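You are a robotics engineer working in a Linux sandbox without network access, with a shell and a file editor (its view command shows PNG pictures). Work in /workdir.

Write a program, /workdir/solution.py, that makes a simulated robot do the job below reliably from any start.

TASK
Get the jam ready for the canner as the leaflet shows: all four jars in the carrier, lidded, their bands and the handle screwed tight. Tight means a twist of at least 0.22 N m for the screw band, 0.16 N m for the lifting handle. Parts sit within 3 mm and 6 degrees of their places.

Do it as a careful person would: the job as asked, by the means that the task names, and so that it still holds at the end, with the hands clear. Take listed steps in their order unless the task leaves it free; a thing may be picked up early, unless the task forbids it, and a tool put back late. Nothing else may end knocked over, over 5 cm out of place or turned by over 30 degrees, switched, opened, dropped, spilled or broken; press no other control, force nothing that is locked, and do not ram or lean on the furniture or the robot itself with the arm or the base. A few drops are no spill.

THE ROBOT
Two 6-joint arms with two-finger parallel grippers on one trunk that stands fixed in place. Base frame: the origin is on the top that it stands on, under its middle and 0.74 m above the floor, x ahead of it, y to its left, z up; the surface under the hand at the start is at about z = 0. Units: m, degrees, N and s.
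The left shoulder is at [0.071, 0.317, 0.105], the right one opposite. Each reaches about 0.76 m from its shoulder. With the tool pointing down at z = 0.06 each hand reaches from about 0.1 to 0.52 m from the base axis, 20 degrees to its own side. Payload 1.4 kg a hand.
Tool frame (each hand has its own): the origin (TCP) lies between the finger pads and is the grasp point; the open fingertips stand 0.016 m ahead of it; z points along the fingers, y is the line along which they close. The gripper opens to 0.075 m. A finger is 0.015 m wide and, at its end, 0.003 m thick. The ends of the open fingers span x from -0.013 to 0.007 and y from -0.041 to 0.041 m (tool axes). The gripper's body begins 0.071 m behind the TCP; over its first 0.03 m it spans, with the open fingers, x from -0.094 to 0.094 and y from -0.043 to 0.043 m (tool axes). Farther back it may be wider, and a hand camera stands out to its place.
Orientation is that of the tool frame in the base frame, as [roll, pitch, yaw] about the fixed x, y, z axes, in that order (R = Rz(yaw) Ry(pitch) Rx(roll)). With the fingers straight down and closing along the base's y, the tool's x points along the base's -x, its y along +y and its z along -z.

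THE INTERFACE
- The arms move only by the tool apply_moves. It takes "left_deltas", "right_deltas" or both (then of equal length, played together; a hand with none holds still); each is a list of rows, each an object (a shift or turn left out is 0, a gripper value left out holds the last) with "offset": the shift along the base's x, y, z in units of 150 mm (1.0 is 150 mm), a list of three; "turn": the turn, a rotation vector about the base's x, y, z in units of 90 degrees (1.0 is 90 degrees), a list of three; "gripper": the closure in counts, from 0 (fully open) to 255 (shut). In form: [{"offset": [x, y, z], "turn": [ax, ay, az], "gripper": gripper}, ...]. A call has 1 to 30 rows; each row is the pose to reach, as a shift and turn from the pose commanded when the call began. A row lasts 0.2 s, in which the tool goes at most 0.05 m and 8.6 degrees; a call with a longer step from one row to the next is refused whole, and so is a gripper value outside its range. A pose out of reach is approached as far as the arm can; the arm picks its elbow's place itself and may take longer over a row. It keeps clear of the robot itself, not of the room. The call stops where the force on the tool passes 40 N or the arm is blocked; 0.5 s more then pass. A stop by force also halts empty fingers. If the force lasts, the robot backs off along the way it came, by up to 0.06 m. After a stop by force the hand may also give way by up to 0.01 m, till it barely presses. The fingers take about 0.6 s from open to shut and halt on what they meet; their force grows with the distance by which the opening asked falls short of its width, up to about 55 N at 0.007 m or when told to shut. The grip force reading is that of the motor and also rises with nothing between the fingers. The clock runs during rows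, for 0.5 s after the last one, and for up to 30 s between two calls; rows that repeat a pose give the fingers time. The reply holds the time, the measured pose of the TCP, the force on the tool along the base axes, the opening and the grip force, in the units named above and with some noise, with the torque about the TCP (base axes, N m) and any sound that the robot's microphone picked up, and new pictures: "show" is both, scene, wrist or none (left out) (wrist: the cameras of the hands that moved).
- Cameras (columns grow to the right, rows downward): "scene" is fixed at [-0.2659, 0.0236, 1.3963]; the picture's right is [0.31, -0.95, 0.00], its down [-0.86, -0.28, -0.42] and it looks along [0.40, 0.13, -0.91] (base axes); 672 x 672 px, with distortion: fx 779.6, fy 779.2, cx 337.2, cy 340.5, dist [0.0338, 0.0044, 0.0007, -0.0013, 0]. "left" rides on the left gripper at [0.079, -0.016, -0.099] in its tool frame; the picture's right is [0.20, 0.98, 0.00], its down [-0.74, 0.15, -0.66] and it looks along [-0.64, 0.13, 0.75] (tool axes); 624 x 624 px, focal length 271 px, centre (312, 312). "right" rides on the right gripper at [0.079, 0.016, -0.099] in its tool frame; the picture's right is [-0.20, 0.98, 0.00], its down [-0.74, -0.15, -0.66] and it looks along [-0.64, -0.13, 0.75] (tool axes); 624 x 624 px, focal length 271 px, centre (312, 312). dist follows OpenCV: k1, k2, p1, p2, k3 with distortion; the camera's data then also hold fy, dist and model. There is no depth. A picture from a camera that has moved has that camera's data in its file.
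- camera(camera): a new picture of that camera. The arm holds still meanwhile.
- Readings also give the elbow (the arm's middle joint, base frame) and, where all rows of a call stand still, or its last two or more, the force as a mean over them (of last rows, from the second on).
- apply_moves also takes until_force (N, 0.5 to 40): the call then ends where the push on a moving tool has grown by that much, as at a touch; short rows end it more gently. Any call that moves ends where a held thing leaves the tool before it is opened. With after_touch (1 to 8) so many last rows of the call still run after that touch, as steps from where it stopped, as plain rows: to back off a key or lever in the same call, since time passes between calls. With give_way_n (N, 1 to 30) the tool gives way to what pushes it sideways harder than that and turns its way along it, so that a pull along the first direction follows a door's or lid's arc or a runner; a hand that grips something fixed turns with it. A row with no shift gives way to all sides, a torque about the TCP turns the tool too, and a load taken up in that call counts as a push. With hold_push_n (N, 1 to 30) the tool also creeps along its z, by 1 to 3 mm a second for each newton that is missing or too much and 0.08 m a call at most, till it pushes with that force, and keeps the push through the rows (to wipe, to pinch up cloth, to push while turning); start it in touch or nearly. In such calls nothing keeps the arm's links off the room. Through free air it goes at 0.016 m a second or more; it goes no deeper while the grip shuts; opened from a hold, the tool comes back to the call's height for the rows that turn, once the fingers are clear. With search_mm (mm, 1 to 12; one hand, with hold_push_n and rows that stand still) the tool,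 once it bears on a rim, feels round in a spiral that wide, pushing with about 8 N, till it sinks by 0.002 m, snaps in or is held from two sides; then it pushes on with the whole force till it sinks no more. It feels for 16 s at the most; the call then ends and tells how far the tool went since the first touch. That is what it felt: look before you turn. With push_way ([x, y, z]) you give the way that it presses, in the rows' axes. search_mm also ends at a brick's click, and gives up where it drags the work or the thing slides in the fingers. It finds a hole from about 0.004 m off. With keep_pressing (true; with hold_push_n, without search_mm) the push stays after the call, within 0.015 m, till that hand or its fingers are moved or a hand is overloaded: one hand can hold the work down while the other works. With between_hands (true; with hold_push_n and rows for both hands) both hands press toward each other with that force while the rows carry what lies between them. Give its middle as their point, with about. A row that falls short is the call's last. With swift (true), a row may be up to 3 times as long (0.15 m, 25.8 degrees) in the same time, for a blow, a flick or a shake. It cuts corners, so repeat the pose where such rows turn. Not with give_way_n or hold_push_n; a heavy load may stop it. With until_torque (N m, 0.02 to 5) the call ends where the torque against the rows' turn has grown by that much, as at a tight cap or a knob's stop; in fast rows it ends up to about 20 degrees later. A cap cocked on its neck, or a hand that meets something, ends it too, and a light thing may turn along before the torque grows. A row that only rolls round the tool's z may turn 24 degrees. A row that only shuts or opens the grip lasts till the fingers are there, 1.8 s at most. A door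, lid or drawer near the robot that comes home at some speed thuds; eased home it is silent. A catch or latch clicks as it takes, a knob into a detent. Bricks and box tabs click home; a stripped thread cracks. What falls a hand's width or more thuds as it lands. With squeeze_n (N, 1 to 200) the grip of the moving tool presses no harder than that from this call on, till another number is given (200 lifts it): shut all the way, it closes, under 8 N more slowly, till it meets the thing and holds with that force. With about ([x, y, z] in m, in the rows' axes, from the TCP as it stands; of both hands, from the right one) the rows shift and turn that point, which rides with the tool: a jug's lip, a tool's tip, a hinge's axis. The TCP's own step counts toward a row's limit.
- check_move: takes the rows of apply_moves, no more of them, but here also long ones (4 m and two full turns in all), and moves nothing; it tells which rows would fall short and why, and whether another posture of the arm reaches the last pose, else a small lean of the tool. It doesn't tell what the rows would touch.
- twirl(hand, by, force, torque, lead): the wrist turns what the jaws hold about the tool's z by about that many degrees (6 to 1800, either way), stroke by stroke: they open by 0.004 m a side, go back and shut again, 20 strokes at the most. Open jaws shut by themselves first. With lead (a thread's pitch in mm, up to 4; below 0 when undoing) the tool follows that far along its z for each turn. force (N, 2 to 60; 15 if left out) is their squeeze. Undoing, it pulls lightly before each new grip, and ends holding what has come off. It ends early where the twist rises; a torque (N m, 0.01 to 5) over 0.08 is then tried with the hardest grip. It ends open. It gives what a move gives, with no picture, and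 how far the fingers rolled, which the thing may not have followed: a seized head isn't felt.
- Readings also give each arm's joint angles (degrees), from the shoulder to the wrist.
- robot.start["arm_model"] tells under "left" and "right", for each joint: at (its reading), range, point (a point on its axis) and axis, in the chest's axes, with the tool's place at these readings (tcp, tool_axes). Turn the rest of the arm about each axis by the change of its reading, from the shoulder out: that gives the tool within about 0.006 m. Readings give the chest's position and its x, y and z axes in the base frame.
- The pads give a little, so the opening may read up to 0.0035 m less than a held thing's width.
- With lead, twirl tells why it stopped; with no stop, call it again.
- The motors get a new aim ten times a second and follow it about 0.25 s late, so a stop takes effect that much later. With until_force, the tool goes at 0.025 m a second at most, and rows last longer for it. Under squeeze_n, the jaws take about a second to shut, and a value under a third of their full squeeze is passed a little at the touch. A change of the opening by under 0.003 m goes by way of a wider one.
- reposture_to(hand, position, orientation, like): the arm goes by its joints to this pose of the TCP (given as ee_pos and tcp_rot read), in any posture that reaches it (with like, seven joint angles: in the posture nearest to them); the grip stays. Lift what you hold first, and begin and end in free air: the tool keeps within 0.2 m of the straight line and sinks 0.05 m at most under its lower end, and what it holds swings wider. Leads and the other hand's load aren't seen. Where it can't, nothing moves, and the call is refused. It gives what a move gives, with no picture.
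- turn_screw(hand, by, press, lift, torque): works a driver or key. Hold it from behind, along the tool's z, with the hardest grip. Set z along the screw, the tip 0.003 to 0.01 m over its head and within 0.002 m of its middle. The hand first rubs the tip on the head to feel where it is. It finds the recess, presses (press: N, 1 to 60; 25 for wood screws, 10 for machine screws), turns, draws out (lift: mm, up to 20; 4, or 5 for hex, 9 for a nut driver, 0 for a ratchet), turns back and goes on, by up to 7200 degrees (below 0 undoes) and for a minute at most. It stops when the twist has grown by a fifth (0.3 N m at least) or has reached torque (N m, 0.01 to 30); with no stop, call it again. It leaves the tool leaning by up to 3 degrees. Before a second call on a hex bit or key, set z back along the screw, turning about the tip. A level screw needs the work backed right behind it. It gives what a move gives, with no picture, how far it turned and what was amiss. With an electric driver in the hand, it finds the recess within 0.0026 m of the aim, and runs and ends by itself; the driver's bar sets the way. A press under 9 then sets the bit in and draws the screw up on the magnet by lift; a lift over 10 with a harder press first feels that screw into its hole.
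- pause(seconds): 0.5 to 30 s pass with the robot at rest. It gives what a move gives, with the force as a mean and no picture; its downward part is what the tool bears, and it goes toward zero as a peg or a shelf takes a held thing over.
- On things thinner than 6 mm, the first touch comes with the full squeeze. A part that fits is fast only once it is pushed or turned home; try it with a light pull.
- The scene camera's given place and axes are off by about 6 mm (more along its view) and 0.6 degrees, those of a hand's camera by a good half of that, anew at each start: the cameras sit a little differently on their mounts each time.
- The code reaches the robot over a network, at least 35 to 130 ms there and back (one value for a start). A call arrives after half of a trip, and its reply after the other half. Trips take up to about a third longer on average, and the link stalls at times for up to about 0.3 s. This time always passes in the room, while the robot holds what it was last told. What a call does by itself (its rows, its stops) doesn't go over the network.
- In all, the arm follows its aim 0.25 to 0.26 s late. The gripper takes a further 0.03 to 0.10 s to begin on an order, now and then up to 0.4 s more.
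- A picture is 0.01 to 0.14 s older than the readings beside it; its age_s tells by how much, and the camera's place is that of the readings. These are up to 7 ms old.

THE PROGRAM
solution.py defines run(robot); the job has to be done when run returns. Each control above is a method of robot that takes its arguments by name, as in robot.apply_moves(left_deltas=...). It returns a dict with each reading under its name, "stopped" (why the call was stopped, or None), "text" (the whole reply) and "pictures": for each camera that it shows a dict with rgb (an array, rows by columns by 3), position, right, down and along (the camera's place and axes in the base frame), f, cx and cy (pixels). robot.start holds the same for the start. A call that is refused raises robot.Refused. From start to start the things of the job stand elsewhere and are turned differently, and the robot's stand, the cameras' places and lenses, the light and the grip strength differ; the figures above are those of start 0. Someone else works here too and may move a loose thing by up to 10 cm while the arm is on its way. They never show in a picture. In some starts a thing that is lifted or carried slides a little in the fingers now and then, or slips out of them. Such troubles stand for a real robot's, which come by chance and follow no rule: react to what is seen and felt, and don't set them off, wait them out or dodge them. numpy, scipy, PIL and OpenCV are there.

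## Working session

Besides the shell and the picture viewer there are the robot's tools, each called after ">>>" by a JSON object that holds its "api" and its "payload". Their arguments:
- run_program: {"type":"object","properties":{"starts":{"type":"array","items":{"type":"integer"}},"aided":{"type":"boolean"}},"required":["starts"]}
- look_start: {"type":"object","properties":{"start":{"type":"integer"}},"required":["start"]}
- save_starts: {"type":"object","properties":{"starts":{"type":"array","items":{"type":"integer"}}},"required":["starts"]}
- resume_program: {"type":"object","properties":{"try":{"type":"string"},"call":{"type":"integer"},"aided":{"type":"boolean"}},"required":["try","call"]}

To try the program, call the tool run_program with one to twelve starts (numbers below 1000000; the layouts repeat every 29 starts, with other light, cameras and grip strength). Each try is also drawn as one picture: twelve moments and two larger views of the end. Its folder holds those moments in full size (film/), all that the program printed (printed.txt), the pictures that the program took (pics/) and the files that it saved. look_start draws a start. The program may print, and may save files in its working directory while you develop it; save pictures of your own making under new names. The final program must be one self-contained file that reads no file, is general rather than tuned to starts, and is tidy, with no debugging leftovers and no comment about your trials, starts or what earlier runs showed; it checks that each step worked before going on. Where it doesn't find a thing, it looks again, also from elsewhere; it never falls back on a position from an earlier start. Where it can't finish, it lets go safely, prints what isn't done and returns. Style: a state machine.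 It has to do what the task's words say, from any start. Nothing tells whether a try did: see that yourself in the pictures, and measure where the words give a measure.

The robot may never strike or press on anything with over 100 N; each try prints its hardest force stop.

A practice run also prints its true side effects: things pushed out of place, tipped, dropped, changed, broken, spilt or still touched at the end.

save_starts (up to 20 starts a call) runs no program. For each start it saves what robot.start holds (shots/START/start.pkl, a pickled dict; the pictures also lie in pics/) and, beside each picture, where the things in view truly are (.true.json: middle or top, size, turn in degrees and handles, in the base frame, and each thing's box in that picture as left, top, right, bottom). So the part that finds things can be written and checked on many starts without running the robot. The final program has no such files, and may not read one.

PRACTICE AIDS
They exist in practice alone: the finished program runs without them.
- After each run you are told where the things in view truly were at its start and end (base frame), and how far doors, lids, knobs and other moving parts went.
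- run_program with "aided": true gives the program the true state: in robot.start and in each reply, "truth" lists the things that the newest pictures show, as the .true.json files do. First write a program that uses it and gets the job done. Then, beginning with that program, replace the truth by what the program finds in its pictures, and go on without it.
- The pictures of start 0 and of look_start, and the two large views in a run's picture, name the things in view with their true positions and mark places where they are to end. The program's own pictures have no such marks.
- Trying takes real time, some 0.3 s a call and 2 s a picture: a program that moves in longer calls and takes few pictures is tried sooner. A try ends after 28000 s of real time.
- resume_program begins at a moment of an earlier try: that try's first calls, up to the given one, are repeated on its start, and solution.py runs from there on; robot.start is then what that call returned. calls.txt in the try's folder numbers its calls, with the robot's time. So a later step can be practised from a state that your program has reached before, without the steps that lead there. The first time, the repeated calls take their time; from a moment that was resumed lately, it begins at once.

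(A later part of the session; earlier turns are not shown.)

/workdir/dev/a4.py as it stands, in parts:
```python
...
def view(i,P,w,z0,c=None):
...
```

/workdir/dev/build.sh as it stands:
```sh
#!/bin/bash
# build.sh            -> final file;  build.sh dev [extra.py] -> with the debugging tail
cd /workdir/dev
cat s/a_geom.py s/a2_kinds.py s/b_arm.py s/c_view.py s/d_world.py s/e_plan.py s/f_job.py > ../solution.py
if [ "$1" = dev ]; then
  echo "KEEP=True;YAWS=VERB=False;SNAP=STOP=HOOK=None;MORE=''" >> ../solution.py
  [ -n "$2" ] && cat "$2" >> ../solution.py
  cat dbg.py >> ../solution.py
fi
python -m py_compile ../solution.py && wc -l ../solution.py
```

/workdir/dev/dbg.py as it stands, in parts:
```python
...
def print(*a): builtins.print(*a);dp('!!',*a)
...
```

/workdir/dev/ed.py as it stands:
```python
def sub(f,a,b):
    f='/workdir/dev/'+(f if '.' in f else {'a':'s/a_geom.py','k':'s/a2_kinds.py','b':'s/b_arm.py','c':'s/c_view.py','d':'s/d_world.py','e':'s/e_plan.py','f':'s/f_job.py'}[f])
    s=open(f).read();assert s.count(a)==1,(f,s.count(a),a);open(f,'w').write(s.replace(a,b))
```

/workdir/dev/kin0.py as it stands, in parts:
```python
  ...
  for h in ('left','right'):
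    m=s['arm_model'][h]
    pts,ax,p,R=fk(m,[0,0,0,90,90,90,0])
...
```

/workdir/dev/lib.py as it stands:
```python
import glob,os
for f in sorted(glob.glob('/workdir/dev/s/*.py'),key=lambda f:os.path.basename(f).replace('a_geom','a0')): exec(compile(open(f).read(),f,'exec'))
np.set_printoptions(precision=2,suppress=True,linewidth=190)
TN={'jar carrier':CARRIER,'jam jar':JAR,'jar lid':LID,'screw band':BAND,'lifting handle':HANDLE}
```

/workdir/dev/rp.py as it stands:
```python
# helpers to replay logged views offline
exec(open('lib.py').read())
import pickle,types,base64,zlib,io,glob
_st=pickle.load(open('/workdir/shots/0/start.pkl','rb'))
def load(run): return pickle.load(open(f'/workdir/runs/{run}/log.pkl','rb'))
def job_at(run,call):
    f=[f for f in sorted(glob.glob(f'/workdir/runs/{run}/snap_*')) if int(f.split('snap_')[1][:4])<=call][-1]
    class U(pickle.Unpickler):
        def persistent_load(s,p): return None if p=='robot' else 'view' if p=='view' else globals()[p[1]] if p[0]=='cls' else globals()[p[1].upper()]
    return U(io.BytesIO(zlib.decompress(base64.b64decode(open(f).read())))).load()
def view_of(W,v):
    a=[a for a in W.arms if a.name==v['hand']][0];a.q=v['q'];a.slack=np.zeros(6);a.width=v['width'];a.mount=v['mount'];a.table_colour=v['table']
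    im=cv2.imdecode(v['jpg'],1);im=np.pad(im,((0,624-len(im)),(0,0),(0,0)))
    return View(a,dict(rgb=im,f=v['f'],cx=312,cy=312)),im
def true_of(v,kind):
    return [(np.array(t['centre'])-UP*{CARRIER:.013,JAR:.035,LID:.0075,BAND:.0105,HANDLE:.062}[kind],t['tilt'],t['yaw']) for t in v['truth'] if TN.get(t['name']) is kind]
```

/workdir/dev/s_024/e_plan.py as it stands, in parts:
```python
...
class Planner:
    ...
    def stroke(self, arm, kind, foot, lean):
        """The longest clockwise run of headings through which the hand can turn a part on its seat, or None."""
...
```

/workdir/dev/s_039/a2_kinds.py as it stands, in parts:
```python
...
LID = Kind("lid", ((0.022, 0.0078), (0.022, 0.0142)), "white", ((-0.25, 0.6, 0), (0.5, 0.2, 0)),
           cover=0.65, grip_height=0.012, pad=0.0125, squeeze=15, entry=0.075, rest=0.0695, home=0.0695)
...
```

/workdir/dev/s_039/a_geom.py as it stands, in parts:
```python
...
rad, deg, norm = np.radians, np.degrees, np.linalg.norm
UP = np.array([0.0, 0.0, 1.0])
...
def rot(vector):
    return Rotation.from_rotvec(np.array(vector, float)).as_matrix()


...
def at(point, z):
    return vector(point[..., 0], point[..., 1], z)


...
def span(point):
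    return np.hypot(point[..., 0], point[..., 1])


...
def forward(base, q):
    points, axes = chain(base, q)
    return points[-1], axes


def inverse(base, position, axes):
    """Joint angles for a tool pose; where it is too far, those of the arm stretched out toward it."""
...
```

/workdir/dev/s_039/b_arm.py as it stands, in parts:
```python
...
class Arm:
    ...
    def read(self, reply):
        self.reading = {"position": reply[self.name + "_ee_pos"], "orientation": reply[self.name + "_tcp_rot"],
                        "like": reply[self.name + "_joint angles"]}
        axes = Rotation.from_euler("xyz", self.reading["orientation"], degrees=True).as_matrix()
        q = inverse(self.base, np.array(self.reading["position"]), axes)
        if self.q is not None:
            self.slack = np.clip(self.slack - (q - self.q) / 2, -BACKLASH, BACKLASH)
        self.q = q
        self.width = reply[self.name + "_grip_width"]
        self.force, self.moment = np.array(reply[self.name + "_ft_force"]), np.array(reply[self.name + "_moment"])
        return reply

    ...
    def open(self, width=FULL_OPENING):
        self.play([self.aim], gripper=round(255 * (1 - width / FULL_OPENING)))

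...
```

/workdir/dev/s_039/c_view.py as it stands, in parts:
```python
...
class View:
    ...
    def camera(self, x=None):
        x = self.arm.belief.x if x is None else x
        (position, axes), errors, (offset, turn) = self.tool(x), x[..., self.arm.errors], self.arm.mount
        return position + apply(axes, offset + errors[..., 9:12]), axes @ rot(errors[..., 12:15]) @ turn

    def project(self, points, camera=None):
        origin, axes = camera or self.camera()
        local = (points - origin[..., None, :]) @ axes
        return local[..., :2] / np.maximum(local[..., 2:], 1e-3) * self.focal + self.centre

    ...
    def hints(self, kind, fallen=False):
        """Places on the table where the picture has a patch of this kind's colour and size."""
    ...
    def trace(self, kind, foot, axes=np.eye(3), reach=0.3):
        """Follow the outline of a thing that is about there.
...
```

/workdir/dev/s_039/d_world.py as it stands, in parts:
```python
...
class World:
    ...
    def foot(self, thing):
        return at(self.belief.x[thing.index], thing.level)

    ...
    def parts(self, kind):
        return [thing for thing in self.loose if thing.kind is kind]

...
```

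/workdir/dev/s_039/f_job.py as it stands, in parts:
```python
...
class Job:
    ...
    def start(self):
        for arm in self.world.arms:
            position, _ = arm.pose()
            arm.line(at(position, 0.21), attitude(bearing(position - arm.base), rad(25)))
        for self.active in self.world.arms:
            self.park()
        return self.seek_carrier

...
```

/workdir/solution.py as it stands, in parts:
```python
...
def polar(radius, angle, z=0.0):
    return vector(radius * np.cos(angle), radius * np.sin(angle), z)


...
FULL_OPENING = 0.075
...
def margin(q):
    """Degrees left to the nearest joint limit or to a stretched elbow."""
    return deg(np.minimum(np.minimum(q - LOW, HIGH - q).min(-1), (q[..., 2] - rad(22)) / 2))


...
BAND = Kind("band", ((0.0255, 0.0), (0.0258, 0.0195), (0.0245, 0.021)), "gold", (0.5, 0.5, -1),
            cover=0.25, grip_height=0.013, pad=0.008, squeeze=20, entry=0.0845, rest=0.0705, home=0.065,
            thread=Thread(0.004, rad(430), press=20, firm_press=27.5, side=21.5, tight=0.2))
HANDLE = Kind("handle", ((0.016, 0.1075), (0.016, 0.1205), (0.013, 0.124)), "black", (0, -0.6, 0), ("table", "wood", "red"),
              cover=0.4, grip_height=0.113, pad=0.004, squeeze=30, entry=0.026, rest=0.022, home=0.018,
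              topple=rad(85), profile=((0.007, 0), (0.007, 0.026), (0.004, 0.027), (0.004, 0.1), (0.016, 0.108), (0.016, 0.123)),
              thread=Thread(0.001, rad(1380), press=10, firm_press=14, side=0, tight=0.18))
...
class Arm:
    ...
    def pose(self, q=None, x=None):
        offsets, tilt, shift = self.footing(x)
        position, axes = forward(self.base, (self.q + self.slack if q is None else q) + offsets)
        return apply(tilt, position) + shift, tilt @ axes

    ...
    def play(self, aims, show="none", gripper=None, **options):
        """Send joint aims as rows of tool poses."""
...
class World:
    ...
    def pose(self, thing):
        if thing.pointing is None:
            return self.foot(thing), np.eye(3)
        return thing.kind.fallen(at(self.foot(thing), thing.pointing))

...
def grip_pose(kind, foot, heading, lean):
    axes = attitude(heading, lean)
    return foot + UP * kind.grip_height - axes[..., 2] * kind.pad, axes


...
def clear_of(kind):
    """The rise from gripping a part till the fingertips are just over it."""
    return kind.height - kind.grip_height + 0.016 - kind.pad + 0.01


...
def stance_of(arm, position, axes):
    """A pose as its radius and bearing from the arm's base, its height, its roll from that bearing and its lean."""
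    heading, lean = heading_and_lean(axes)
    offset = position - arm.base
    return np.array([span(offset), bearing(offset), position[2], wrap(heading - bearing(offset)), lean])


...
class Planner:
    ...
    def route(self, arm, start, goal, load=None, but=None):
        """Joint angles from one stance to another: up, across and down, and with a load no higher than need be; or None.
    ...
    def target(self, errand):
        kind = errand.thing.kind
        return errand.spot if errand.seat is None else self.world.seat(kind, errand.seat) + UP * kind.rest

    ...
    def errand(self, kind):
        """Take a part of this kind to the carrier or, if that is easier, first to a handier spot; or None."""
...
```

```bash
cd /workdir/dev; cp sol_039.py ../solution.py; cut -c1-260 /workdir/runs/040_start1056/out.txt | grep -v "settle" | head -150
```

```text
[6 17s] start 
[11 38s] seek_carrier 
[24 93s] calibrate 
   l [ 0.1  0.7  0.3 -2.3  0.  -0.9] [ 2.2 -1.3 -1.6 -2.7  1.2  1.2] sd [0.6 0.4 0.6 0.5 0.2 0.5] [4.5 3.7 2.  0.9 1.1 1.8]
   r [ 0.7  1.1 -0.5 -7.3 -2.2 -1.4] [ 0.8 -0.9  2.8  0.1 -3.1 -0.4] sd [0.5 0.5 0.8 0.8 0.2 0.5] [3.2 3.1 2.6 1.6 1.9 2.1]
   missing 13 n 0 C [364.5 301.3   0. ] leaflet None
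[48 198s] survey 
   l [ 0.   1.2 -0.  -2.1  0.1 -0.8] [ 1.1  1.4 -0.3 -3.4  1.3  2.2] sd [0.3 0.1 0.4 0.3 0.1 0.3] [3.6 2.9 1.4 0.4 0.8 1.3]
   r [ 0.4  0.2 -0.6 -6.9 -2.1 -0.7] [ 1.  -1.7  2.1 -1.8 -2.3 -0.9] sd [0.3 0.3 0.5 0.4 0.1 0.4] [2.9 2.8 1.8 0.8 1.  1.6]
   missing 0 n 13 C [365.5 302.7   0. ] leaflet (array([596., 340.,   0.]), np.float64(2.5))
[48 198s] choose === jar left lean 15 from [320.3 485.9] r320 roll 0 to 0 [422.7 335.5] r364 roll 0 stroke None 0.0 cost -2.2
[53 218s] approach seen-true [-0.   1.4  0. ]
[62 237s] grasp 
[63 239s] lift w 0.0534 grip [-0.7 -0.   5.8] tilt [0.  0.4] sd [0.6 0.3 1.1] held True abs [0.8 0.1 0.3] truetilt 1
[64 244s] carry w 0.0534 grip [-1.2 -0.1  6.2] tilt [-0.   0.9] sd [0.5 0.3 1.1] held True REL [-0.4 -0.1 -0.8] dots True car True truetilt 0
[68 251s] place off [-1.  -0.3 -0.6] F [ 0.1 -0.6  6.4] -> release
[70 253s] release 
[71 256s] check share 0.54 measured None true (array([-0.2, -1. , -0. ]), 0) 
[71 256s] choose === jar left lean 15 from [155.9 494.6] r217 roll 0 to 3 [398.4 245.4] r343 roll 0 stroke None 0.0 cost -1.9
[75 271s] approach seen-true [0.5 1.  0. ]
[79 280s] grasp 
[80 282s] lift w 0.0533 grip [-0.8  0.1  3.5] tilt [0.1 0.2] sd [0.5 0.2 1. ] held True abs [-1.6  1.7 -0.7] truetilt 1
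[82 291s] carry w 0.0533 grip [-1.   0.   3.7] tilt [-0.1  0.4] sd [0.5 0.2 1. ] held True REL [-0.6 -0.3 -0.1] dots True car True truetilt 1
[86 297s] place off [-0.9  0.8 -0.4] F [ 1.5 -0.3  8.4] -> release
[88 300s] release 
[89 303s] check share 0.68 measured None true (array([-1. ,  0.2, -0. ]), 0) 
[89 303s] choose === jar left lean 15 from [ 85.  581.9] r283 roll 0 to 1 [332.4 359.6] r279 roll 0 stroke None 0.0 cost -1.7
[93 318s] approach seen-true None
[93 318s] choose === jar left lean 15 from [ 17.9 577.5] r281 roll 0 to 1 [332.4 359.6] r279 roll 0 stroke None 0.0 cost -0.6
[96 328s] approach seen-true [0.4 2.  0. ]
[99 335s] grasp 
[100 337s] lift w 0.0533 grip [-1.2  0.   3.2] tilt [0.  0.4] sd [0.5 0.2 0.9] held True abs [-0.8  1.7 -0.3] truetilt 1
[102 344s] carry w 0.0533 grip [-1.1 -0.   3.2] tilt [ 0.5 -0.5] sd [0.5 0.2 0.9] held True REL [-0.4 -0.8 -0.6] dots True car True truetilt 1
[105 349s] place off [-0.9 -0.2 -0.4] F [0.6 0.3 7.2] -> release
[107 352s] release 
[108 354s] check share 0.59 measured None true (array([ 0. , -0.2, -0. ]), 0) 
[108 354s] choose === jar left lean 29 from [492.6 564.5] r507 roll 0 to 2 [308.1 269.5] r250 roll 0 stroke None 0.0 cost -0.4
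[111 366s] approach seen-true [0.9 2.  0. ]
[116 377s] grasp 
[117 379s] lift w 0.0531 grip [0.5 0.  4. ] tilt [0.3 0.5] sd [0.4 0.2 0.9] held True abs [0.2 2.6 1.3] truetilt 1
[119 388s] carry w 0.0531 grip [ 0.2 -0.   3.1] tilt [0.4 1.3] sd [0.4 0.2 0.9] held True REL [-1.3 -0.9  0.7] dots True car True truetilt 0
[126 400s] place off [-1.3 -0.3  1. ] F [-0.8 -1.   7.7] -> release
[128 403s] release 
[129 406s] check share 0.78 measured None true (array([-0.8,  0. , -0. ]), 0) 
[129 406s] choose === lid left lean 15 from [409.   96.3] r404 roll 0 to 3 [398.1 245.2] r343 roll 0 stroke None 0.0 cost -2.4
[132 422s] approach seen-true [ 0.9  1.5 -0.5]
[134 426s] grasp 
[135 428s] lift w 0.043 grip [-1.4 -0.1 14.1] tilt [-0.1 -0.2] sd [0.7 0.2 1.1] held True abs [ 1.7  1.2 -0.2] truetilt 1
[136 433s] carry w 0.043 grip [-1.3 -0.1 14.1] tilt [-0.2 -0.2] sd [0.6 0.2 1. ] held True REL [-0.5  0.1 -0.1] dots True car True truetilt 1
[140 439s] place off [-1.8 -0.5 -0.6] F [-0.5 -0.7  5.3] -> release
[142 441s] release 
[143 444s] check share 1.0 measured (array([-1.1, -0.2, -1.3]), False) true (array([-1. ,  0.2,  0. ]), 0) 
[143 444s] choose === lid left lean 15 from [289.5  -9.9] r386 roll 0 to 2 [308.1 269.5] r250 roll 0 stroke None 0.0 cost -2.4
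[147 458s] approach seen-true [ 1.1  1.8 -0.5]
[155 474s] grasp 
[156 476s] lift w 0.0434 grip [ 0.7 -0.1 13.7] tilt [-0. -0.] sd [0.7 0.2 1. ] held True abs [1.7 1.5 0.4] truetilt 1
[158 483s] carry w 0.0434 grip [ 0.7 -0.1 13.7] tilt [-0.  -0.1] sd [0.6 0.2 0.9] held True REL [-0.8 -0.5 -0.2] dots True car True truetilt 0
[161 487s] place off [-1.8 -0.3 -0.5] F [0.3 0.3 5.5] -> release
[163 490s] release 
[164 492s] check share 1.0 measured (array([-0.2, -0.1, -2. ]), False) true (array([-0.8,  0. ,  0. ]), 0) 
[164 492s] choose === lid left lean 15 from [ 279.4 -137.3] r489 roll 0 to 0 [422.5 335.5] r364 roll 0 stroke None 0.0 cost -1.4
[168 505s] approach seen-true [ 2.1  0.2 -0.5]
[171 511s] grasp 
[172 513s] lift w 0.0429 grip [ 0.9  0.  13.2] tilt [ 0.1 -0.3] sd [0.6 0.2 1. ] held True abs [1.7 0.1 0.1] truetilt 1
[174 522s] carry w 0.0429 grip [ 0.8  0.  13.2] tilt [ 0.  -0.3] sd [0.6 0.2 0.9] held True REL [-1.1  0.3 -0.3] dots True car True truetilt 1
[177 527s] place off [-1.8 -0.8 -1. ] F [-0.2  1.2  5.9] -> release
[179 529s] release 
[180 531s] check share 1.0 measured (array([-1.5, -0.6, -0.7]), False) true (array([-1.2, -1. ,  0. ]), 0) 
[180 531s] choose === lid right lean 29 from [ 539.1 -110.2] r515 roll 0 to None [216.  28.] r363 roll 0 stroke None 0.0 cost 1.1
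!! approach: the lid isn't where it was
    text 189 ['stops so far: 1', 'stopped in row 17 (right hand): the arm was blocked; the commanded pose is now the measured one']
!! recover: the right arm was stopped: stopped in row 17 (right hand): the arm was blocked; the commanded pose is now the measured one
[192 561s] recover -> choose
[192 561s] choose === lid right lean 35 from [ 541.1 -107.6] r518 roll -30 to None [312.  12.] r401 roll -50 stroke None 0.0 cost 2.2
[195 571s] approach seen-true [ 3.2 -0.6 -0.5]
[204 589s] grasp 
[205 591s] lift w 0.0434 grip [ 1.7 -0.1 12.2] tilt [-0.2 -0.4] sd [1.1 0.3 1.6] held True abs [2.5 0.3 1.6] truetilt 1
[207 597s] carry w 0.0434 grip [ 1.8 -0.1 11.6] tilt [-0.4 -0.6] sd [1.  0.3 1.5] held True abs [-0.4  1.2 -1.2] truetilt 1
[210 602s] place off [-0.8 -1.6 -0.7] F [-0.7  0.5  6.6] -> release
[212 604s] release 
[213 606s] check 
[213 606s] choose === lid left lean 15 from [312.2  10.8] r384 roll -50 to 1 [332.3 359.4] r279 roll -50 stroke None 0.0 cost -1.7
[220 632s] approach seen-true [ 1.2  1.5 -0.5]
[225 643s] grasp 
[226 645s] lift w 0.0432 grip [-0.1 -0.1 13.4] tilt [-0.  -0.3] sd [0.7 0.2 1. ] held True abs [-0.4  0.8 -0.5] truetilt 1
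[228 653s] carry w 0.0432 grip [-0.3 -0.1 13.7] tilt [-0.2 -0.6] sd [0.6 0.2 0.9] held True REL [-0.7  0.1 -0.3] dots True car True truetilt 0
[232 659s] place off [-1.2 -0.2 -0. ] F [-0.4  0.7  4.5] -> release
[234 661s] release 
[235 663s] check share 0.99 measured (array([-0.6, -1. , -1. ]), False) true (array([ 0. , -1.2,  0. ]), 0) 
[235 663s] choose === band left lean 15 from [219.6 111.5] r247 roll -50 to 2 [308.  269.4] r250 roll -50 stroke [ 90. -90.  40. -50.] 21.5 cost -1.0
[239 678s] approach seen-true [ 1.6  0.4 -0.5]
[241 682s] grasp 
[242 684s] lift w 0.0506 grip [-0.4  0.1  7.2] tilt [ 0.3 -0.7] sd [0.5 0.2 0.8] held True abs [2.  0.6 0. ] truetilt 1
[244 690s] carry w 0.0506 grip [-0.2  0.1  6.8] tilt [ 0.3 -0.3] sd [0.4 0.1 0.8] held True REL [-0.6  0.3  0.1] dots True car True truetilt 1
[247 695s] place off [-0.8  0.1  0.6] F [0.8 0.  8.3] -> engage
[250 703s] engage turned 0 w 0.0502 
[254 714s] screw turned 180 w 0.0502 [0 17/1 M-0.07 z-0] [180 17/2 M0.06 z-3]
[254 714s] tug None
[258 724s] regrip turned 180 w 0.0502 
[262 735s] screw turned 340 w 0.0501 [180 19/1 M-0.06 z-4] [340 18/2 M0.08 z-7]
[262 735s] tug None
[265 742s] regrip turned 340 w 0.0502 
[277 758s] tighten turned 430 w 0.0502 [340 18/11 M-0.07 z-7] [350 24/23 M0.05 z-10] [360 26/22 M0.07 z-11] [370 28/22 M0.04 z-11] [380 29/22 M0.07 z-11] [390 29/23 M0.07 z-11] [400 27/24 M0.03 z-9] [410 26/24 M0.04 z-9] [420 27/23 M0.03 z-9] [430 26/23 M-0.01
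[280 764s] regrip turned 430 w 0.0502 
[289 776s] tighten turned 490 w 0.0502 [430 20/12 M-0.12 z-10] [440 26/21 M0.04 z-12] [450 28/21 M0.04 z-12] [460 29/23 M0.12 z-12] [470 29/23 M0.30 z-12] [480 27/23 M0.30 z-10] [490 26/23 M0.35 z-10] [490 22/1 M0.12 z-11]
[291 778s] release 
[292 781s] check share None measured (array([-0.2,  0. ,  0. ]), False) true (array([ 0.7, -1. , -0.5]), 0) yaw 96.0 below -87.0 diff 183.0
[292 781s] choose === band left lean 15 from [151.9 -28. ] r341 roll -50 to 3 [397.9 245.5] r342 roll -50 stroke [ 90. -90.  40. -50.] 21.5 cost -0.7
[296 797s] approach seen-true [ 3.   0.5 -0.5]
[299 803s] grasp 
[300 805s] lift w 0.0507 grip [-0.3  0.   8.5] tilt [ 0.1 -0.6] sd [0.5 0.2 0.8] held True abs [ 1.  -0.1  0.4] truetilt 0
[302 813s] carry w 0.0507 grip [-0.4  0.1  8.7] tilt [ 0.  -0.6] sd [0.4 0.1 0.7] held True REL [-1.5  0.   0.3] dots True car True truetilt 1
[305 818s] place off [-0.9  0.8  0. ] F [ 2.4 -0.2  4.4] -> engage
[308 826s] engage turned 0 w 0.0504 
[312 837s] screw turned 180 w 0.0502 [0 19/1 M-0.03 z-1] [180 18/1 M0.04 z-3]
[312 837s] tug None
[316 847s] regrip turned 180 w 0.0502 
[320 858s] screw turned 340 w 0.0502 [180 18/1 M-0.05 z-2] [340 19/2 M0.06 z-4]
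[320 858s] tug None
[323 865s] regrip turned 340 w 0.0499 
[335 880s] tighten turned 430 w 0.0499 [340 20/8 M0.02 z-8] [350 25/21 M0.08 z-11] [360 27/20 M0.12 z-11] [370 28/18 M0.06 z-12] [380 28/21 M0.04 z-12] [390 28/20 M0.06 z-11] [400 28/22 M0.08 z-10] [410 29/22 M0.09 z-10] [420 27/22 M0.06 z-10] [430 29/22 M0.04
[338 887s] regrip turned 430 w 0.0499 
[347 899s] tighten turned 490 w 0.0499 [430 21/9 M-0.10 z-8] [440 26/21 M0.02 z-12] [450 27/21 M-0.02 z-12] [460 28/19 M0.15 z-12] [470 28/20 M0.20 z-12] [480 28/22 M0.35 z-10] [490 27/23 M0.29 z-10] [490 23/1 M0.15 z-8]
[349 901s] release 
[350 904s] check share None measured (array([-1. ,  0.8,  0.3]), False) true (array([-1. ,  1.2, -0.5]), 0) yaw -16.0 below -13.0 diff 357.0
[350 904s] choose === band left lean 22 from [352.3 -91.7] r489 roll -50 to 0 [423.2 336.8] r365 roll -50 stroke [ 90. -90.  50. -20.] -21.5 cost 0.4
[354 919s] approach seen-true [ 2.7  0.6 -0.5]
[359 929s] grasp 
[360 931s] lift w 0.0502 grip [0.8 0.1 8.4] tilt [ 0.1 -0.6] sd [0.5 0.2 0.8] held True abs [2.2 1.1 0.3] truetilt 0
[362 940s] carry w 0.0502 grip [0.8 0.1 8.4] tilt [ 0.2 -0.5] sd [0.4 0.1 0.7] held True REL [ 0.4 -0.2 -0.3] dots True car True truetilt 1
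[365 944s] place off [-1.2  0.4 -0.6] F [2.6 0.2 4. ] -> engage
[368 952s] engage turned 0 w 0.0499 
[372 964s] screw turned 180 w 0.0499 [0 18/2 M-0.12 z-2] [180 18/1 M0.02 z-4]
[372 964s] tug None
[376 974s] regrip turned 180 w 0.0499 
[380 985s] screw turned 360 w 0.0499 [180 17/1 M0.03 z-2] [360 20/2 M0.06 z-4]
[380 985s] tug None
[383 993s] regrip turned 360 w 0.0502 
[393 1006s] tighten turned 430 w 0.0502 [360 20/12 M0.02 z-4] [370 26/17 M0.22 z-5] [380 25/17 M0.27 z-6] [390 26/17 M0.22 z-9] [400 26/18 M0.22 z-11] [410 29/19 M0.22 z-12] [420 28/18 M0.18 z-12] [430 29/18 M0.20 z-13] [430 26/1 M0.10 z-12]
[396 1012s] regrip turned 430 w 0.0501 
[405 1025s] tighten turned 490 w 0.0499 [430 21/14 M0.03 z-6] [440 26/17 M0.20 z-7] [450 26/17 M0.25 z-7] [460 25/18 M0.27 z-10] [470 26/18 M0.47 z-13] [480 27/16 M0.47 z-13] [490 28/17 M0.44 z-13] [490 23/1 M0.21 z-10]
[407 1027s] release 
[408 1030s] check share None measured (array([-0.3, -0.5,  0.6]), False) true (array([ 0.3,  0. , -0.5]), 0) yaw -108.0 below -52.0 diff 304.0
[408 1030s] choose === band left lean 22 from [460.3 -17.8] r511 roll -20 to 1 [334.3 361. ] r281 roll -50 stroke [ 90. -90.  50. -20.] -21.5 cost 0.7
[412 1042s] approach seen-true [ 2.2  1.1 -0.5]
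[415 1048s] grasp 
[416 1050s] lift w 0.0507 grip [-0.7  0.1  6.6] tilt [-0.  -0.9] sd [0.5 0.2 0.8] held True abs [1.9 0.5 0.4] truetilt 0
[418 1058s] carry w 0.0507 grip [-0.6  0.1  6.3] tilt [ 0.1 -0.7] sd [0.4 0.1 0.7] held True REL [-0.2  0.4  0.3] dots True car True truetilt 1
[421 1063s] place off [-1.2 -0.4 -0.2] F [0.6 1.3 6.3] -> engage
[424 1071s] engage turned 0 w 0.0502 
```

```bash
cd /workdir/dev; cut -c1-330 /workdir/runs/040_start1056/out.txt | grep -v "settle" | sed -n '/=== handle/,$p'; python - <<'P'
exec(open('rp.py').read())
log,views=load('040_start1056')
for i in list(range(184,192))+list(range(500,517)):
    n,k,o=log[i]
    h='left' if i>300 else 'right'
    rows=k.get(h+'_deltas',[])
    print(i+1,n,len(rows),rows and np.round(np.array(rows[-1]['offset'])*150),rows and np.round(np.array(rows[-1]['turn'])*90),o.get(h+'_ee_pos'),o.get(h+'_joint angles'),[l for l in o['text'].split('\n') if 'reach' in l or 'stopp' in l])
P
```

```text
[464 1148s] choose === handle left lean 35 from [271.3 801. ] r544 roll 0 to 0 [366.8 303.3] r307 roll -16 stroke [ 80. -80.  10. -80.] 0 cost 3.6
[468 1161s] approach seen-true [1.6 1.7 0. ]
[477 1179s] grasp 
[478 1181s] lift w 0.0309 grip [-1.2 -0.   5.3] tilt [0.2 0.2] sd [0.8 0.3 2. ] held True abs [ 1.8  1.7 -0.1] truetilt 1
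!! carry: the carrier isn't seen where it was
[482 1198s] recover -> carry
[483 1202s] carry w 0.0309 grip [-0.9 -0.   5.3] tilt [0.2 0.3] sd [1.  0.3 2.1] held True REL [-0.3 -1.8 -0.1] dots False car False truetilt 1
[492 1218s] place off [-1.4 -0.2  2.7] F [-0.1 -0.6  6.5] -> engage
[494 1224s] engage turned 0 w 0.0307 
[498 1235s] screw turned 160 w 0.0307 [0 10/2 M-0.05 z2] [160 7/1 M0.05 z-3]
[500 1238s] tug (np.float64(0.2), array([ -0.7,  -1.6, -10.4]))
    text 501 ["left hand out of reach, approached as far as the arm can: row 1 (row 1: the arm can't take that pose from this posture; short by 0.0 m and 3.0 degrees)", 'stops so far: 1']
!! regrip: the left arm was stopped: out of reach
[505 1243s] recover -> check
!! The handle may not be screwed tight.
[506 1245s] check share 0.98 measured None true (array([0., 0., 4.]), 0) yaw -39.0 below -106.0 diff 67.0
!! refit: no clear route for the left arm
[508 1252s] recover -> check
!! The handle may not be screwed tight.
[509 1254s] check share 0.98 measured None true (array([0., 0., 4.]), 0) yaw -39.0 below -106.0 diff 67.0
!! refit: no clear route for the left arm
[511 1260s] recover -> check
!! The handle may not be screwed tight.
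[512 1262s] check share 0.98 measured None true (array([0., 0., 4.]), 0) yaw -39.0 below -106.0 diff 67.0
!! refit: no clear route for the left arm
[515 1269s] recover -> choose
[515 1269s] choose 
[517 1282s] finish 
!! Not done: a handle may not sit right
END calls 517 time 1282.1 cpu 114.862463266
185 apply_moves 15 [ 61. 171. -43.] [ 0. -1. 21.] [0.5337, -0.119, 0.1095] [19.9, 53.6, 0.0, 29.4, 77.5, 86.5, -2.2] []
186 apply_moves 4 [ 1. -0.  5.] [ 0. -0. -0.] [0.5336, -0.1192, 0.1099] [19.9, 53.8, 0.0, 29.0, 77.8, 86.5, -2.2] []
187 apply_moves 1 [0. 0. 0.] [0. 0. 0.] [0.5336, -0.1191, 0.1099] [19.9, 53.8, 0.0, 29.0, 77.8, 86.5, -2.2] []
188 apply_moves 5 [-0. -4. -9.] [-2.  2. -0.] [0.532, -0.1209, 0.1058] [19.9, 57.9, 0.0, 21.8, 82.7, 86.7, -2.2] []
189 apply_moves 17 [-161. -149.   77.] [ 7.  1. 32.] [0.3656, -0.27, 0.1822] [-0.2, 9.3, 0.0, 80.9, 84.0, 67.6, -52.5] ['stopped in row 17 (right hand): the arm was blocked; the commanded pose is now the measured one']
190 reposture_to 0 [] [] [0.3616, -0.27, 0.1766] [-0.1, 9.2, 0.0, 82.2, 83.9, 67.6, -52.5] []
191 reposture_to 0 [] [] [0.3619, -0.27, 0.1768] [-0.1, 9.2, 0.0, 82.2, 83.9, 67.6, -52.6] []
192 apply_moves 6 [-7.  1. 21.] [-2. -1. -0.] [0.3614, -0.2694, 0.194] [0.7, 8.8, 0.0, 78.6, 86.4, 69.0, -52.2] []
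501 apply_moves 1 [0. 0. 0.] [0. 0. 0.] [0.3645, 0.3043, 0.1359] [-11.9, 8.7, 0.0, 93.9, 80.8, 55.2, -90.5] ["left hand out of reach, approached as far as the arm can: row 1 (row 1: the arm can't take that pose from this posture; short by 0.0 m and 3.0 degrees)"]
502 reposture_to 0 [] [] [0.3645, 0.3041, 0.1359] [-11.9, 8.7, 0.0, 93.9, 80.8, 55.2, -90.5] []
503 reposture_to 0 [] [] [0.3645, 0.3041, 0.1359] [-11.9, 8.7, 0.0, 93.9, 80.8, 55.2, -90.5] []
504 apply_moves 4 [-0. -0.  0.] [ 0.  0. -0.] [0.3644, 0.3039, 0.1359] [-11.9, 8.7, 0.0, 93.9, 80.8, 55.2, -90.5] []
505 apply_moves 1 [0. 0. 0.] [0. 0. 0.] [0.3644, 0.3039, 0.1359] [-11.9, 8.7, 0.0, 93.9, 80.8, 55.2, -90.5] []
506 apply_moves 8 [ 4.  0. 33.] [ 0. -1. -0.] [0.3653, 0.3037, 0.1684] [-11.8, 8.8, 0.0, 86.3, 87.4, 55.2, -90.5] []
507 apply_moves 4 [-2. -1. -1.] [-0.  0. -0.] [0.3657, 0.3034, 0.1686] [-11.7, 8.8, 0.0, 86.3, 87.3, 55.2, -90.5] []
508 apply_moves 1 [0. 0. 0.] [0. 0. 0.] [0.3657, 0.3034, 0.1686] [-11.7, 8.8, 0.0, 86.3, 87.3, 55.2, -90.5] []
509 apply_moves 5 [3. 0. 0.] [ 0. -0. -0.] [0.3661, 0.3032, 0.1679] [-11.7, 9.0, 0.0, 86.2, 87.4, 55.2, -90.5] []
510 apply_moves 4 [-2. -1. -1.] [ 0.  0. -0.] [0.3663, 0.3026, 0.1679] [-11.5, 9.0, 0.0, 86.1, 87.4, 55.2, -90.5] []
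511 apply_moves 1 [0. 0. 0.] [0. 0. 0.] [0.3663, 0.3026, 0.1679] [-11.5, 9.0, 0.0, 86.1, 87.4, 55.2, -90.5] []
512 apply_moves 5 [5. 1. 2.] [ 0. -1. -0.] [0.3682, 0.303, 0.1693] [-11.5, 9.3, 0.0, 85.6, 87.5, 55.2, -90.5] []
513 apply_moves 4 [-1. -1. -1.] [ 0.  0. -0.] [0.3684, 0.3028, 0.1695] [-11.5, 9.3, 0.0, 85.5, 87.5, 55.2, -90.5] []
514 apply_moves 1 [0. 0. 0.] [0. 0. 0.] [0.3685, 0.3028, 0.1695] [-11.5, 9.3, 0.0, 85.5, 87.5, 55.2, -90.5] []
515 apply_moves 5 [3. 0. 0.] [ 0. -0. -0.] [0.3687, 0.3029, 0.1692] [-11.5, 9.4, 0.0, 85.5, 87.5, 55.2, -90.5] []
516 apply_moves 22 [-125.  152.   74.] [  8.  11. 121.] [0.2497, 0.4544, 0.2378] [-38.4, -11.7, 0.0, 88.9, 80.0, 91.8, 2.6] []
517 apply_moves 9 [-82.  57.  -5.] [-0.  1. 25.] [0.1697, 0.5146, 0.2389] [-61.7, -12.5, 0.0, 89.3, 80.2, 92.8, 3.7] []
```

```bash
cd /workdir/dev; python - <<'P'
exec(open('rp.py').read())
log,views=load('040_start1056')
st=pickle.load(open('/workdir/shots/0/start.pkl','rb'))
for h,side,show in (('left',1,range(492,504)),('right',-1,range(183,193))):
    base=np.array([.06,.3*side,0]);P=None
    def meas(o): return np.array(o[h+'_ee_pos']),Rotation.from_euler('xyz',o[h+'_tcp_rot'],degrees=True).as_matrix()
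    J=job_at('040_start1056',show[0]-1) ; f=[f for f in sorted(glob.glob('/workdir/runs/040_start1056/snap_*')) if int(f.split('snap_')[1][:4])<=show[0]-1][-1];c0=int(f.split('snap_')[1][:4])
    a=[a for a in J.world.arms if a.name==h][0];P,R=forward(base,a.aim);print(h,'snap',c0,'aim',deg(a.aim),'q',deg(a.q))
    for i in range(c0,show[-1]):
        n,k,o=log[i];rows=k.get(h+'_deltas',[])
        if rows: P=P+np.array(rows[-1]['offset'])*.15;R=rot(np.array(rows[-1]['turn'])*rad(90))@R
        if h+'_ee_pos' in o and i+1>=show[0]-6: print(i+1,n[:5],len(rows),'aim',deg(inverse(base,P,R)).round(1),'q',deg(inverse(base,*meas(o))).round(1),o[h+'_ft_force'],o[h+'_moment'],o[h+'_joint angles'][4])
print(st['arm_model']['left'])
W=job_at('040_start1056',183).world
for v in views:
    if 183<=v['call']<=196:
        n=min(len(W.belief.x),len(v['x']));W.belief.x[:n]=v['x'][:n];view,im=view_of(W,v);t=true_of(v,LID)
        for f,_,_ in t:
            if span(f-np.array([.535,-.111,0]))<.1:
                f=at(f,0);r=view.trace(LID,f);print(v['call'],f,view.camera()[0],r and (len(r[0].points),r[1]),view.hints(LID),[W.foot(x) for x in W.parts(LID)],view.project(f[None]+UP*.014))
P
```

```text
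left snap 482 aim [  0.02 -34.59 102.8   80.02   0.22   1.13] q [  0.55 -34.61 102.19  79.91  -0.86   0.38]
486 apply 7 aim [  4.2 -12.8 115.2  46.4 -11.  -15.6] q [  4.2 -12.8 115.3  46.6 -11.  -15.7] [-0.6, 0.3, -0.4] [0.02, -0.02, -0.01] 46.7
487 apply 7 aim [  4.2 -12.8 115.3  46.3 -11.  -15.7] q [  4.1 -12.7 115.2  46.7 -11.  -15.7] [-0.7, 0.5, -1.2] [0.0, -0.03, -0.01] 46.7
488 apply 7 aim [  4.1 -12.7 115.2  46.4 -11.  -15.7] q [  4.1 -12.7 115.2  46.6 -11.  -15.7] [0.3, -0.1, -1.8] [0.01, -0.06, 0.02] 46.6
489 apply 7 aim [  4.1 -12.7 115.2  46.4 -11.  -15.7] q [  4.1 -12.7 115.2  46.6 -11.1 -15.8] [-0.9, -0.5, -1.3] [0.03, -0.05, 0.0] 46.6
490 apply 7 aim [  4.1 -12.7 115.2  46.4 -11.1 -15.8] q [  4.1 -12.7 115.2  46.3 -11.1 -15.8] [0.1, 0.3, 0.7] [-0.01, -0.01, -0.02] 46.2
491 apply 2 aim [  4.9 -13.7 117.3  44.3 -12.  -15.8] q [  4.4 -13.  116.3  45.7 -11.1 -15.7] [0.9, 0.3, 3.0] [0.05, 0.1, 0.0] 45.8
492 apply 5 aim [  4.9 -13.1 119.   45.1 -11.8 -16. ] q [  4.5 -13.7 117.2  44.7 -11.4 -15.7] [-0.1, -0.6, 6.5] [0.03, 0.07, 0.02] 44.7
493 apply 20 aim [-11.4  10.1  92.6  82.5  34.4  93.4] q [-11.2   8.5  93.2  80.7  35.1  91.6] [-2.4, 1.4, 1.5] [0.0, -0.07, 0.0] 80.7
494 apply 2 aim [-11.2   9.1  93.7  80.7  34.   91.6] q [-11.1   8.6  93.1  80.9  35.   92.4] [0.4, 0.7, 3.8] [0.03, -0.02, 0.02] 80.9
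495 apply 5 aim [-11.   11.5  93.9  82.3  30.5  93.4] q [-11.1   9.2  92.5  81.7  34.7  93.2] [-2.0, 1.3, 10.0] [0.1, -0.07, -0.05] 81.7
496 apply 22 aim [  7.2  -8.4 116.7  53.4 -17.2 -27.7] q [  6.8 -10.5 115.1  47.5 -17.7 -25.5] [-0.3, 0.2, 8.0] [-0.23, 0.08, 0.06] 47.5
497 apply 11 aim [ 12.6  11.2  94.5  81.8 -32.3 -91.8] q [ 11.9   8.8  93.8  80.8 -34.4 -89.9] [-0.8, -1.2, 7.3] [0.01, 0.01, 0.05] 80.8
498 apply 5 aim [ 12.6   7.5  94.7  81.4 -35.9 -91.8] q [ 12.    8.6  94.   80.8 -34.8 -90.6] [3.8, 0.5, 1.7] [0.1, 0.38, 0.04] 80.8
499 apply 5 aim [ 12.2   7.8  91.5  83.1 -35.5 -91.2] q [ 11.9   8.6  93.9  81.  -34.8 -90.5] [-0.7, -1.6, -10.4] [-0.07, 0.12, 0.08] 81.1
500 apply 5 aim [ 12.6   7.5  93.2  80.  -35.9 -91.8] q [ 12.    8.7  93.8  80.7 -34.8 -90.6] [0.4, -1.5, -5.2] [0.0, 0.17, 0.0] 80.7
501 apply 1 aim [ 12.6   7.5  93.2  80.  -35.9 -91.8] q [ 12.    8.7  93.9  80.8 -34.8 -90.6] [-0.9, 0.5, -1.1] [0.01, 0.01, 0.0] 80.8
502 repos 0 aim [ 12.6   7.5  93.2  80.  -35.9 -91.8] q [ 11.9   8.7  93.9  80.8 -34.8 -90.5] [-0.1, 0.1, 0.7] [-0.01, 0.02, 0.0] 80.8
503 repos 0 aim [ 12.6   7.5  93.2  80.  -35.9 -91.8] q [ 11.9   8.7  93.9  80.8 -34.8 -90.5] [-0.4, 1.4, 0.4] [0.0, -0.03, 0.02] 80.8
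right snap 180 aim [-58.88  -9.86  89.02  84.67  -1.7   -6.27] q [-58.44  -9.27  88.46  83.95  -1.35  -6.09]
181 apply 1 aim [-58.9  -9.9  89.   84.7  -1.7  -6.3] q [-59.1 -10.   89.4  84.3  -1.5  -6.1] [-0.4, -0.5, 0.9] [0.01, 0.01, -0.01] 84.3
182 apply 0 aim [-58.9  -9.9  89.   84.7  -1.7  -6.3] q [-59.1 -10.   89.4  84.3  -1.5  -6.1] [0.0, -1.1, 1.4] [0.0, -0.03, -0.01] 84.3
183 apply 0 aim [-58.9  -9.9  89.   84.7  -1.7  -6.3] q [-59.1 -10.   89.4  84.3  -1.5  -6.1] [-0.2, -0.5, -0.1] [-0.01, -0.01, 0.02] 84.3
184 apply 22 aim [ 0.5 23.2 68.3 68.3  3.1  1.4] q [ 0.2 22.3 69.2 69.3  2.6  1.2] [-2.8, 0.3, -1.3] [-0.01, 0.05, -0.02] 69.3
185 apply 15 aim [20.1 51.6 31.5 76.2  3.9  2.5] q [19.9 53.8 29.1 77.7  3.6  2.2] [4.9, 2.0, 2.2] [-0.04, 0.03, -0.02] 77.5
186 apply 4 aim [20.  51.9 29.9 77.   3.8  2.4] q [19.9 53.8 29.  77.8  3.6  2.3] [4.1, 1.4, -0.4] [-0.05, 0.01, -0.03] 77.8
187 apply 1 aim [20.  51.9 29.9 77.   3.8  2.4] q [19.9 53.9 28.9 77.8  3.6  2.2] [4.3, 2.0, 1.2] [-0.05, 0.01, 0.02] 77.8
188 apply 5 aim [19.9 57.3 21.3 82.6  2.7  2.4] q [19.9 58.1 21.5 82.8  3.3  2.2] [2.6, 1.2, 0.7] [0.03, 0.07, 0.04] 82.7
189 apply 17 aim [-0.7 10.2 78.  84.9 23.3 53.4] q [-0.2  9.3 80.8 84.1 22.4 52.6] [-1.9, 0.5, -2.0] [0.0, 0.01, -0.02] 84.0
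190 repos 0 aim [-0.7 10.2 78.  84.9 23.3 53.4] q [-0.2  9.2 82.3 83.9 22.4 52.6] [-1.3, -0.1, -2.3] [0.01, 0.0, -0.03] 83.9
191 repos 0 aim [-0.7 10.2 78.  84.9 23.3 53.4] q [-0.2  9.2 82.3 83.8 22.4 52.6] [-1.9, 0.3, -1.6] [0.03, -0.05, 0.04] 83.9
192 apply 6 aim [ 0.5  8.8 74.5 88.1 21.1 52.3] q [ 0.6  8.8 78.5 86.5 21.1 52.2] [0.2, 0.2, -1.8] [0.02, -0.03, 0.01] 86.4
{'at': [-56.27, 23.8, 0.0, 79.43, 76.77, 90.45, -55.36], 'range': [[-148.0, 173.0], [-88.0, 118.0], [0.0, 0.0], [2.0, 175.0], [-88.0, 88.0], [2.0, 178.0], [-118.0, 118.0]], 'point': [[0.06, 0.3, -0.0409], [0.0711, 0.3166, 0.0], [0.0711, 0.3166, 0.0], [0.1303, 0.4052, 0.2416], [0.2704, 0.615, 0.2439], [0.2923, 0.6479, 0.1699], [0.2701, 0.6152, 0.1346]], 'axis': [[0.0, 0.0, -1.0], [-0.8317, 0.5553, 0.0], [0.0, 0.0, 0.0], [-0.8317, 0.5553, 0.0], [-0.8317, 0.5553, 0.0], [0.5553, 0.8317, 0.0], [0.0064, -0.0043, 1.0]], 'slides': [False, False, False, False, False, False, False], 'tcp': [0.2253, 0.615, 0.0039], 'tool_axes': [[-0.9999, -0.0159, 0.0064], [-0.0159, 0.9999, 0.0044], [-0.0064, 0.0043, -1.0]]}
185 [ 0.54 -0.11  0.  ] [ 0.42 -0.14  0.18] (22, np.float64(0.4583333333333333)) [[ 0.52 -0.12  0.  ]
 [ 0.8  -0.1   0.  ]
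 [ 0.8   0.59  0.  ]
 [ 0.59  0.13  0.  ]
 [ 0.8  -0.    0.  ]
 [ 0.8   0.04  0.  ]
 [ 0.74 -0.38  0.  ]
 [ 0.8  -0.22  0.  ]
 [ 0.8  -0.3   0.  ]
 [ 0.59  0.23  0.  ]
 [ 0.69  0.41  0.  ]
 [ 0.64  0.32  0.  ]
 [ 0.74  0.26  0.  ]
 [ 0.69  0.22  0.  ]
 [ 0.73  0.46  0.  ]] [array([ 0.54, -0.11,  0.  ])] [[297.02 146.89]]
188 [ 0.54 -0.11  0.  ] [ 0.42 -0.14  0.17] (20, np.float64(0.14583333333333334)) [[ 0.52 -0.12  0.  ]
 [ 0.58  0.12  0.  ]
 [ 0.8   0.58  0.  ]
 [ 0.79 -0.22  0.  ]
 [ 0.77 -0.1   0.  ]
 [ 0.72 -0.37  0.  ]
 [ 0.79 -0.28  0.  ]
 [ 0.8   0.03  0.  ]
 [ 0.58  0.2   0.  ]
 [ 0.76 -0.02  0.  ]
 [ 0.8  -0.42  0.  ]
 [ 0.71  0.23  0.  ]
 [ 0.62  0.28  0.  ]
 [ 0.67  0.35  0.  ]] [array([ 0.54, -0.11,  0.  ])] [[300.93 159.58]]
192 [ 0.54 -0.11  0.  ] [ 0.29 -0.35  0.26] (46, np.float64(0.9375)) [[ 0.54 -0.11  0.  ]
 [ 0.62  0.17  0.  ]
 [ 0.47  0.59  0.  ]
 [ 0.32  0.49  0.  ]
 [ 0.44  0.46  0.  ]
 [ 0.8  -0.42  0.  ]
 [ 0.74  0.29  0.  ]
 [ 0.7  -0.41  0.  ]
 [ 0.8   0.35  0.  ]
 [ 0.8   0.48  0.  ]
 [ 0.8   0.41  0.  ]] [array([ 0.54, -0.11,  0.  ])] [[299.08 269.18]]
194 [ 0.54 -0.11  0.  ] [ 0.41 -0.08  0.19] (45, np.float64(0.875)) [[ 0.54 -0.11  0.  ]
 [ 0.68 -0.4   0.  ]
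 [ 0.8  -0.6   0.  ]
 [ 0.7  -0.7   0.  ]
 [ 0.74 -0.4   0.  ]
 [ 0.8  -0.9   0.  ]
 [ 0.76 -0.83  0.  ]
 [ 0.8  -0.69  0.  ]
 [ 0.8  -0.39  0.  ]] [array([ 0.54, -0.11,  0.  ])] [[288.12 100.32]]
195 [ 0.54 -0.11  0.  ] [ 0.41 -0.08  0.07] (43, np.float64(0.5833333333333334)) [[ 0.54 -0.12  0.  ]
 [ 0.65 -0.38  0.  ]
 [ 0.69 -0.67  0.  ]
 [ 0.71 -0.38  0.  ]
 [ 0.8  -0.25  0.  ]
 [ 0.8  -0.9   0.  ]
 [ 0.8  -0.6   0.  ]
 [ 0.77 -0.84  0.  ]
 [ 0.8  -0.19  0.  ]
 [ 0.73 -0.5   0.  ]
 [ 0.8   0.02  0.  ]
 [ 0.66 -0.61  0.  ]] [array([ 0.54, -0.11,  0.  ])] [[324.03 273.07]]
```

```bash
cd /workdir/dev; python - <<'P'
from ed import sub
sub('b','''    def open(self, width=FULL_OPENING):
        self.play([self.aim], gripper=round(255 * (1 - width / FULL_OPENING)))
''','''    def open(self, width=FULL_OPENING):
        """Open the jaws where the hand is. Should that row be stopped, the arm has relaxed and it is sent once more."""
        closure = round(255 * (1 - width / FULL_OPENING))
        try:
            self.play([self.aim], gripper=closure)
        except Trouble:
            self.play([self.aim], gripper=closure)
''')
sub('f','''        errand.pick_heading, errand.tight = errand.place_heading, False
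        errand.attempts += 1
''','''        if errand.turned:       # the wrist has most room in the middle of the stroke
            errand.place_heading = np.mean(errand.stroke)
        errand.pick_heading, errand.tight = errand.place_heading, False
        errand.attempts += 1
''')
P
./build.sh; diff sol_039.py ../solution.py
(timeout 100 python mock.py 12 0.03 0.05 1 | tail -2) &
timeout 100 python - <<'P'
exec(open('rp.py').read())
log,views=load('040_start1056')
J=job_at('040_start1056',505);e=J.errand;a=e.arm;W=J.world
print('width after the stopped row',log[500][2]['left_grip_width'],log[499][2]['left_grip_width'])
a.read(log[505][2]);a.width=.05;foot=at(J.planner.target(e),.0215)
for h in (e.stroke[1],np.mean(e.stroke)):
    over=grip_pose(HANDLE,foot+UP*clear_of(HANDLE),h,e.lean);way=J.planner.route(a,stance_of(a,*a.pose()),stance_of(a,*over))
    print(deg(h),way is not None and (len(way),margin(way).min(),a.pose(way)[0].min(0),a.pose(way)[0].max(0)))
from scipy.optimize import least_squares
W=job_at('040_start1056',183).world;a=W.arms[1]
for v in views:
    if v['hand']=='right' and v['call'] in (185,188,192,194):
        n=min(len(W.belief.x),len(v['x']));W.belief.x[:n]=v['x'][:n];view,im=view_of(W,v);im=im.copy()
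        for k in (LID,BAND):
            for f,_,_ in true_of(v,k):
                for p in view.project(at(f,0)+polar(k.radius,np.arange(24)*np.pi/12,k.height)): cv2.circle(im,tuple(np.int32(p)),1,(255,0,255),-1)
        cv2.imwrite(f'/tmp/v{v["call"]}.png',im[:400,:,::-1]);print(v['call'],deg(v['x'][a.errors][:6]))
cv2.imwrite('/tmp/m0.png',np.vstack([np.hstack([cv2.imread(f'/tmp/v{c}.png') for c in r]) for r in ((185,188),(192,194))]))
P
wait
```

```text
1702 ../solution.py
398c398,403
<         self.play([self.aim], gripper=round(255 * (1 - width / FULL_OPENING)))
---
>         """Open the jaws where the hand is. Should that row be stopped, the arm has relaxed and it is sent once more."""
>         closure = round(255 * (1 - width / FULL_OPENING))
>         try:
>             self.play([self.aim], gripper=closure)
>         except Trouble:
>             self.play([self.aim], gripper=closure)
1616a1622,1623
>         if errand.turned:       # the wrist has most room in the middle of the stroke
>             errand.place_heading = np.mean(errand.stroke)
width after the stopped row 0.0498 0.0307
-79.41674462545876 False
0.583255374541239 (16, np.float64(4.520491958328676), array([0.36, 0.3 , 0.17]), array([0.37, 0.31, 0.17]))
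185 [ 0.45  0.18 -0.68 -6.81 -2.06 -0.66]
188 [ 0.45  0.18 -0.68 -6.81 -2.06 -0.66]
192 [ 0.45  0.18 -0.68 -6.81 -2.06 -0.66]
194 [ 0.45  0.26 -0.67 -6.83 -2.11 -0.63]
The jam is ready for the canner.
707 {'recover': 25, 'choose': 21, 'approach': 20, 'grasp': 23, 'lift': 16, 'carry': 23, 'place': 20, 'release': 15, 'check': 21, 'engage': 8, 'screw': 18, 'tug': 18, 'regrip': 27, 'tighten': 13, 'refit': 6, 'finish': 1}
```

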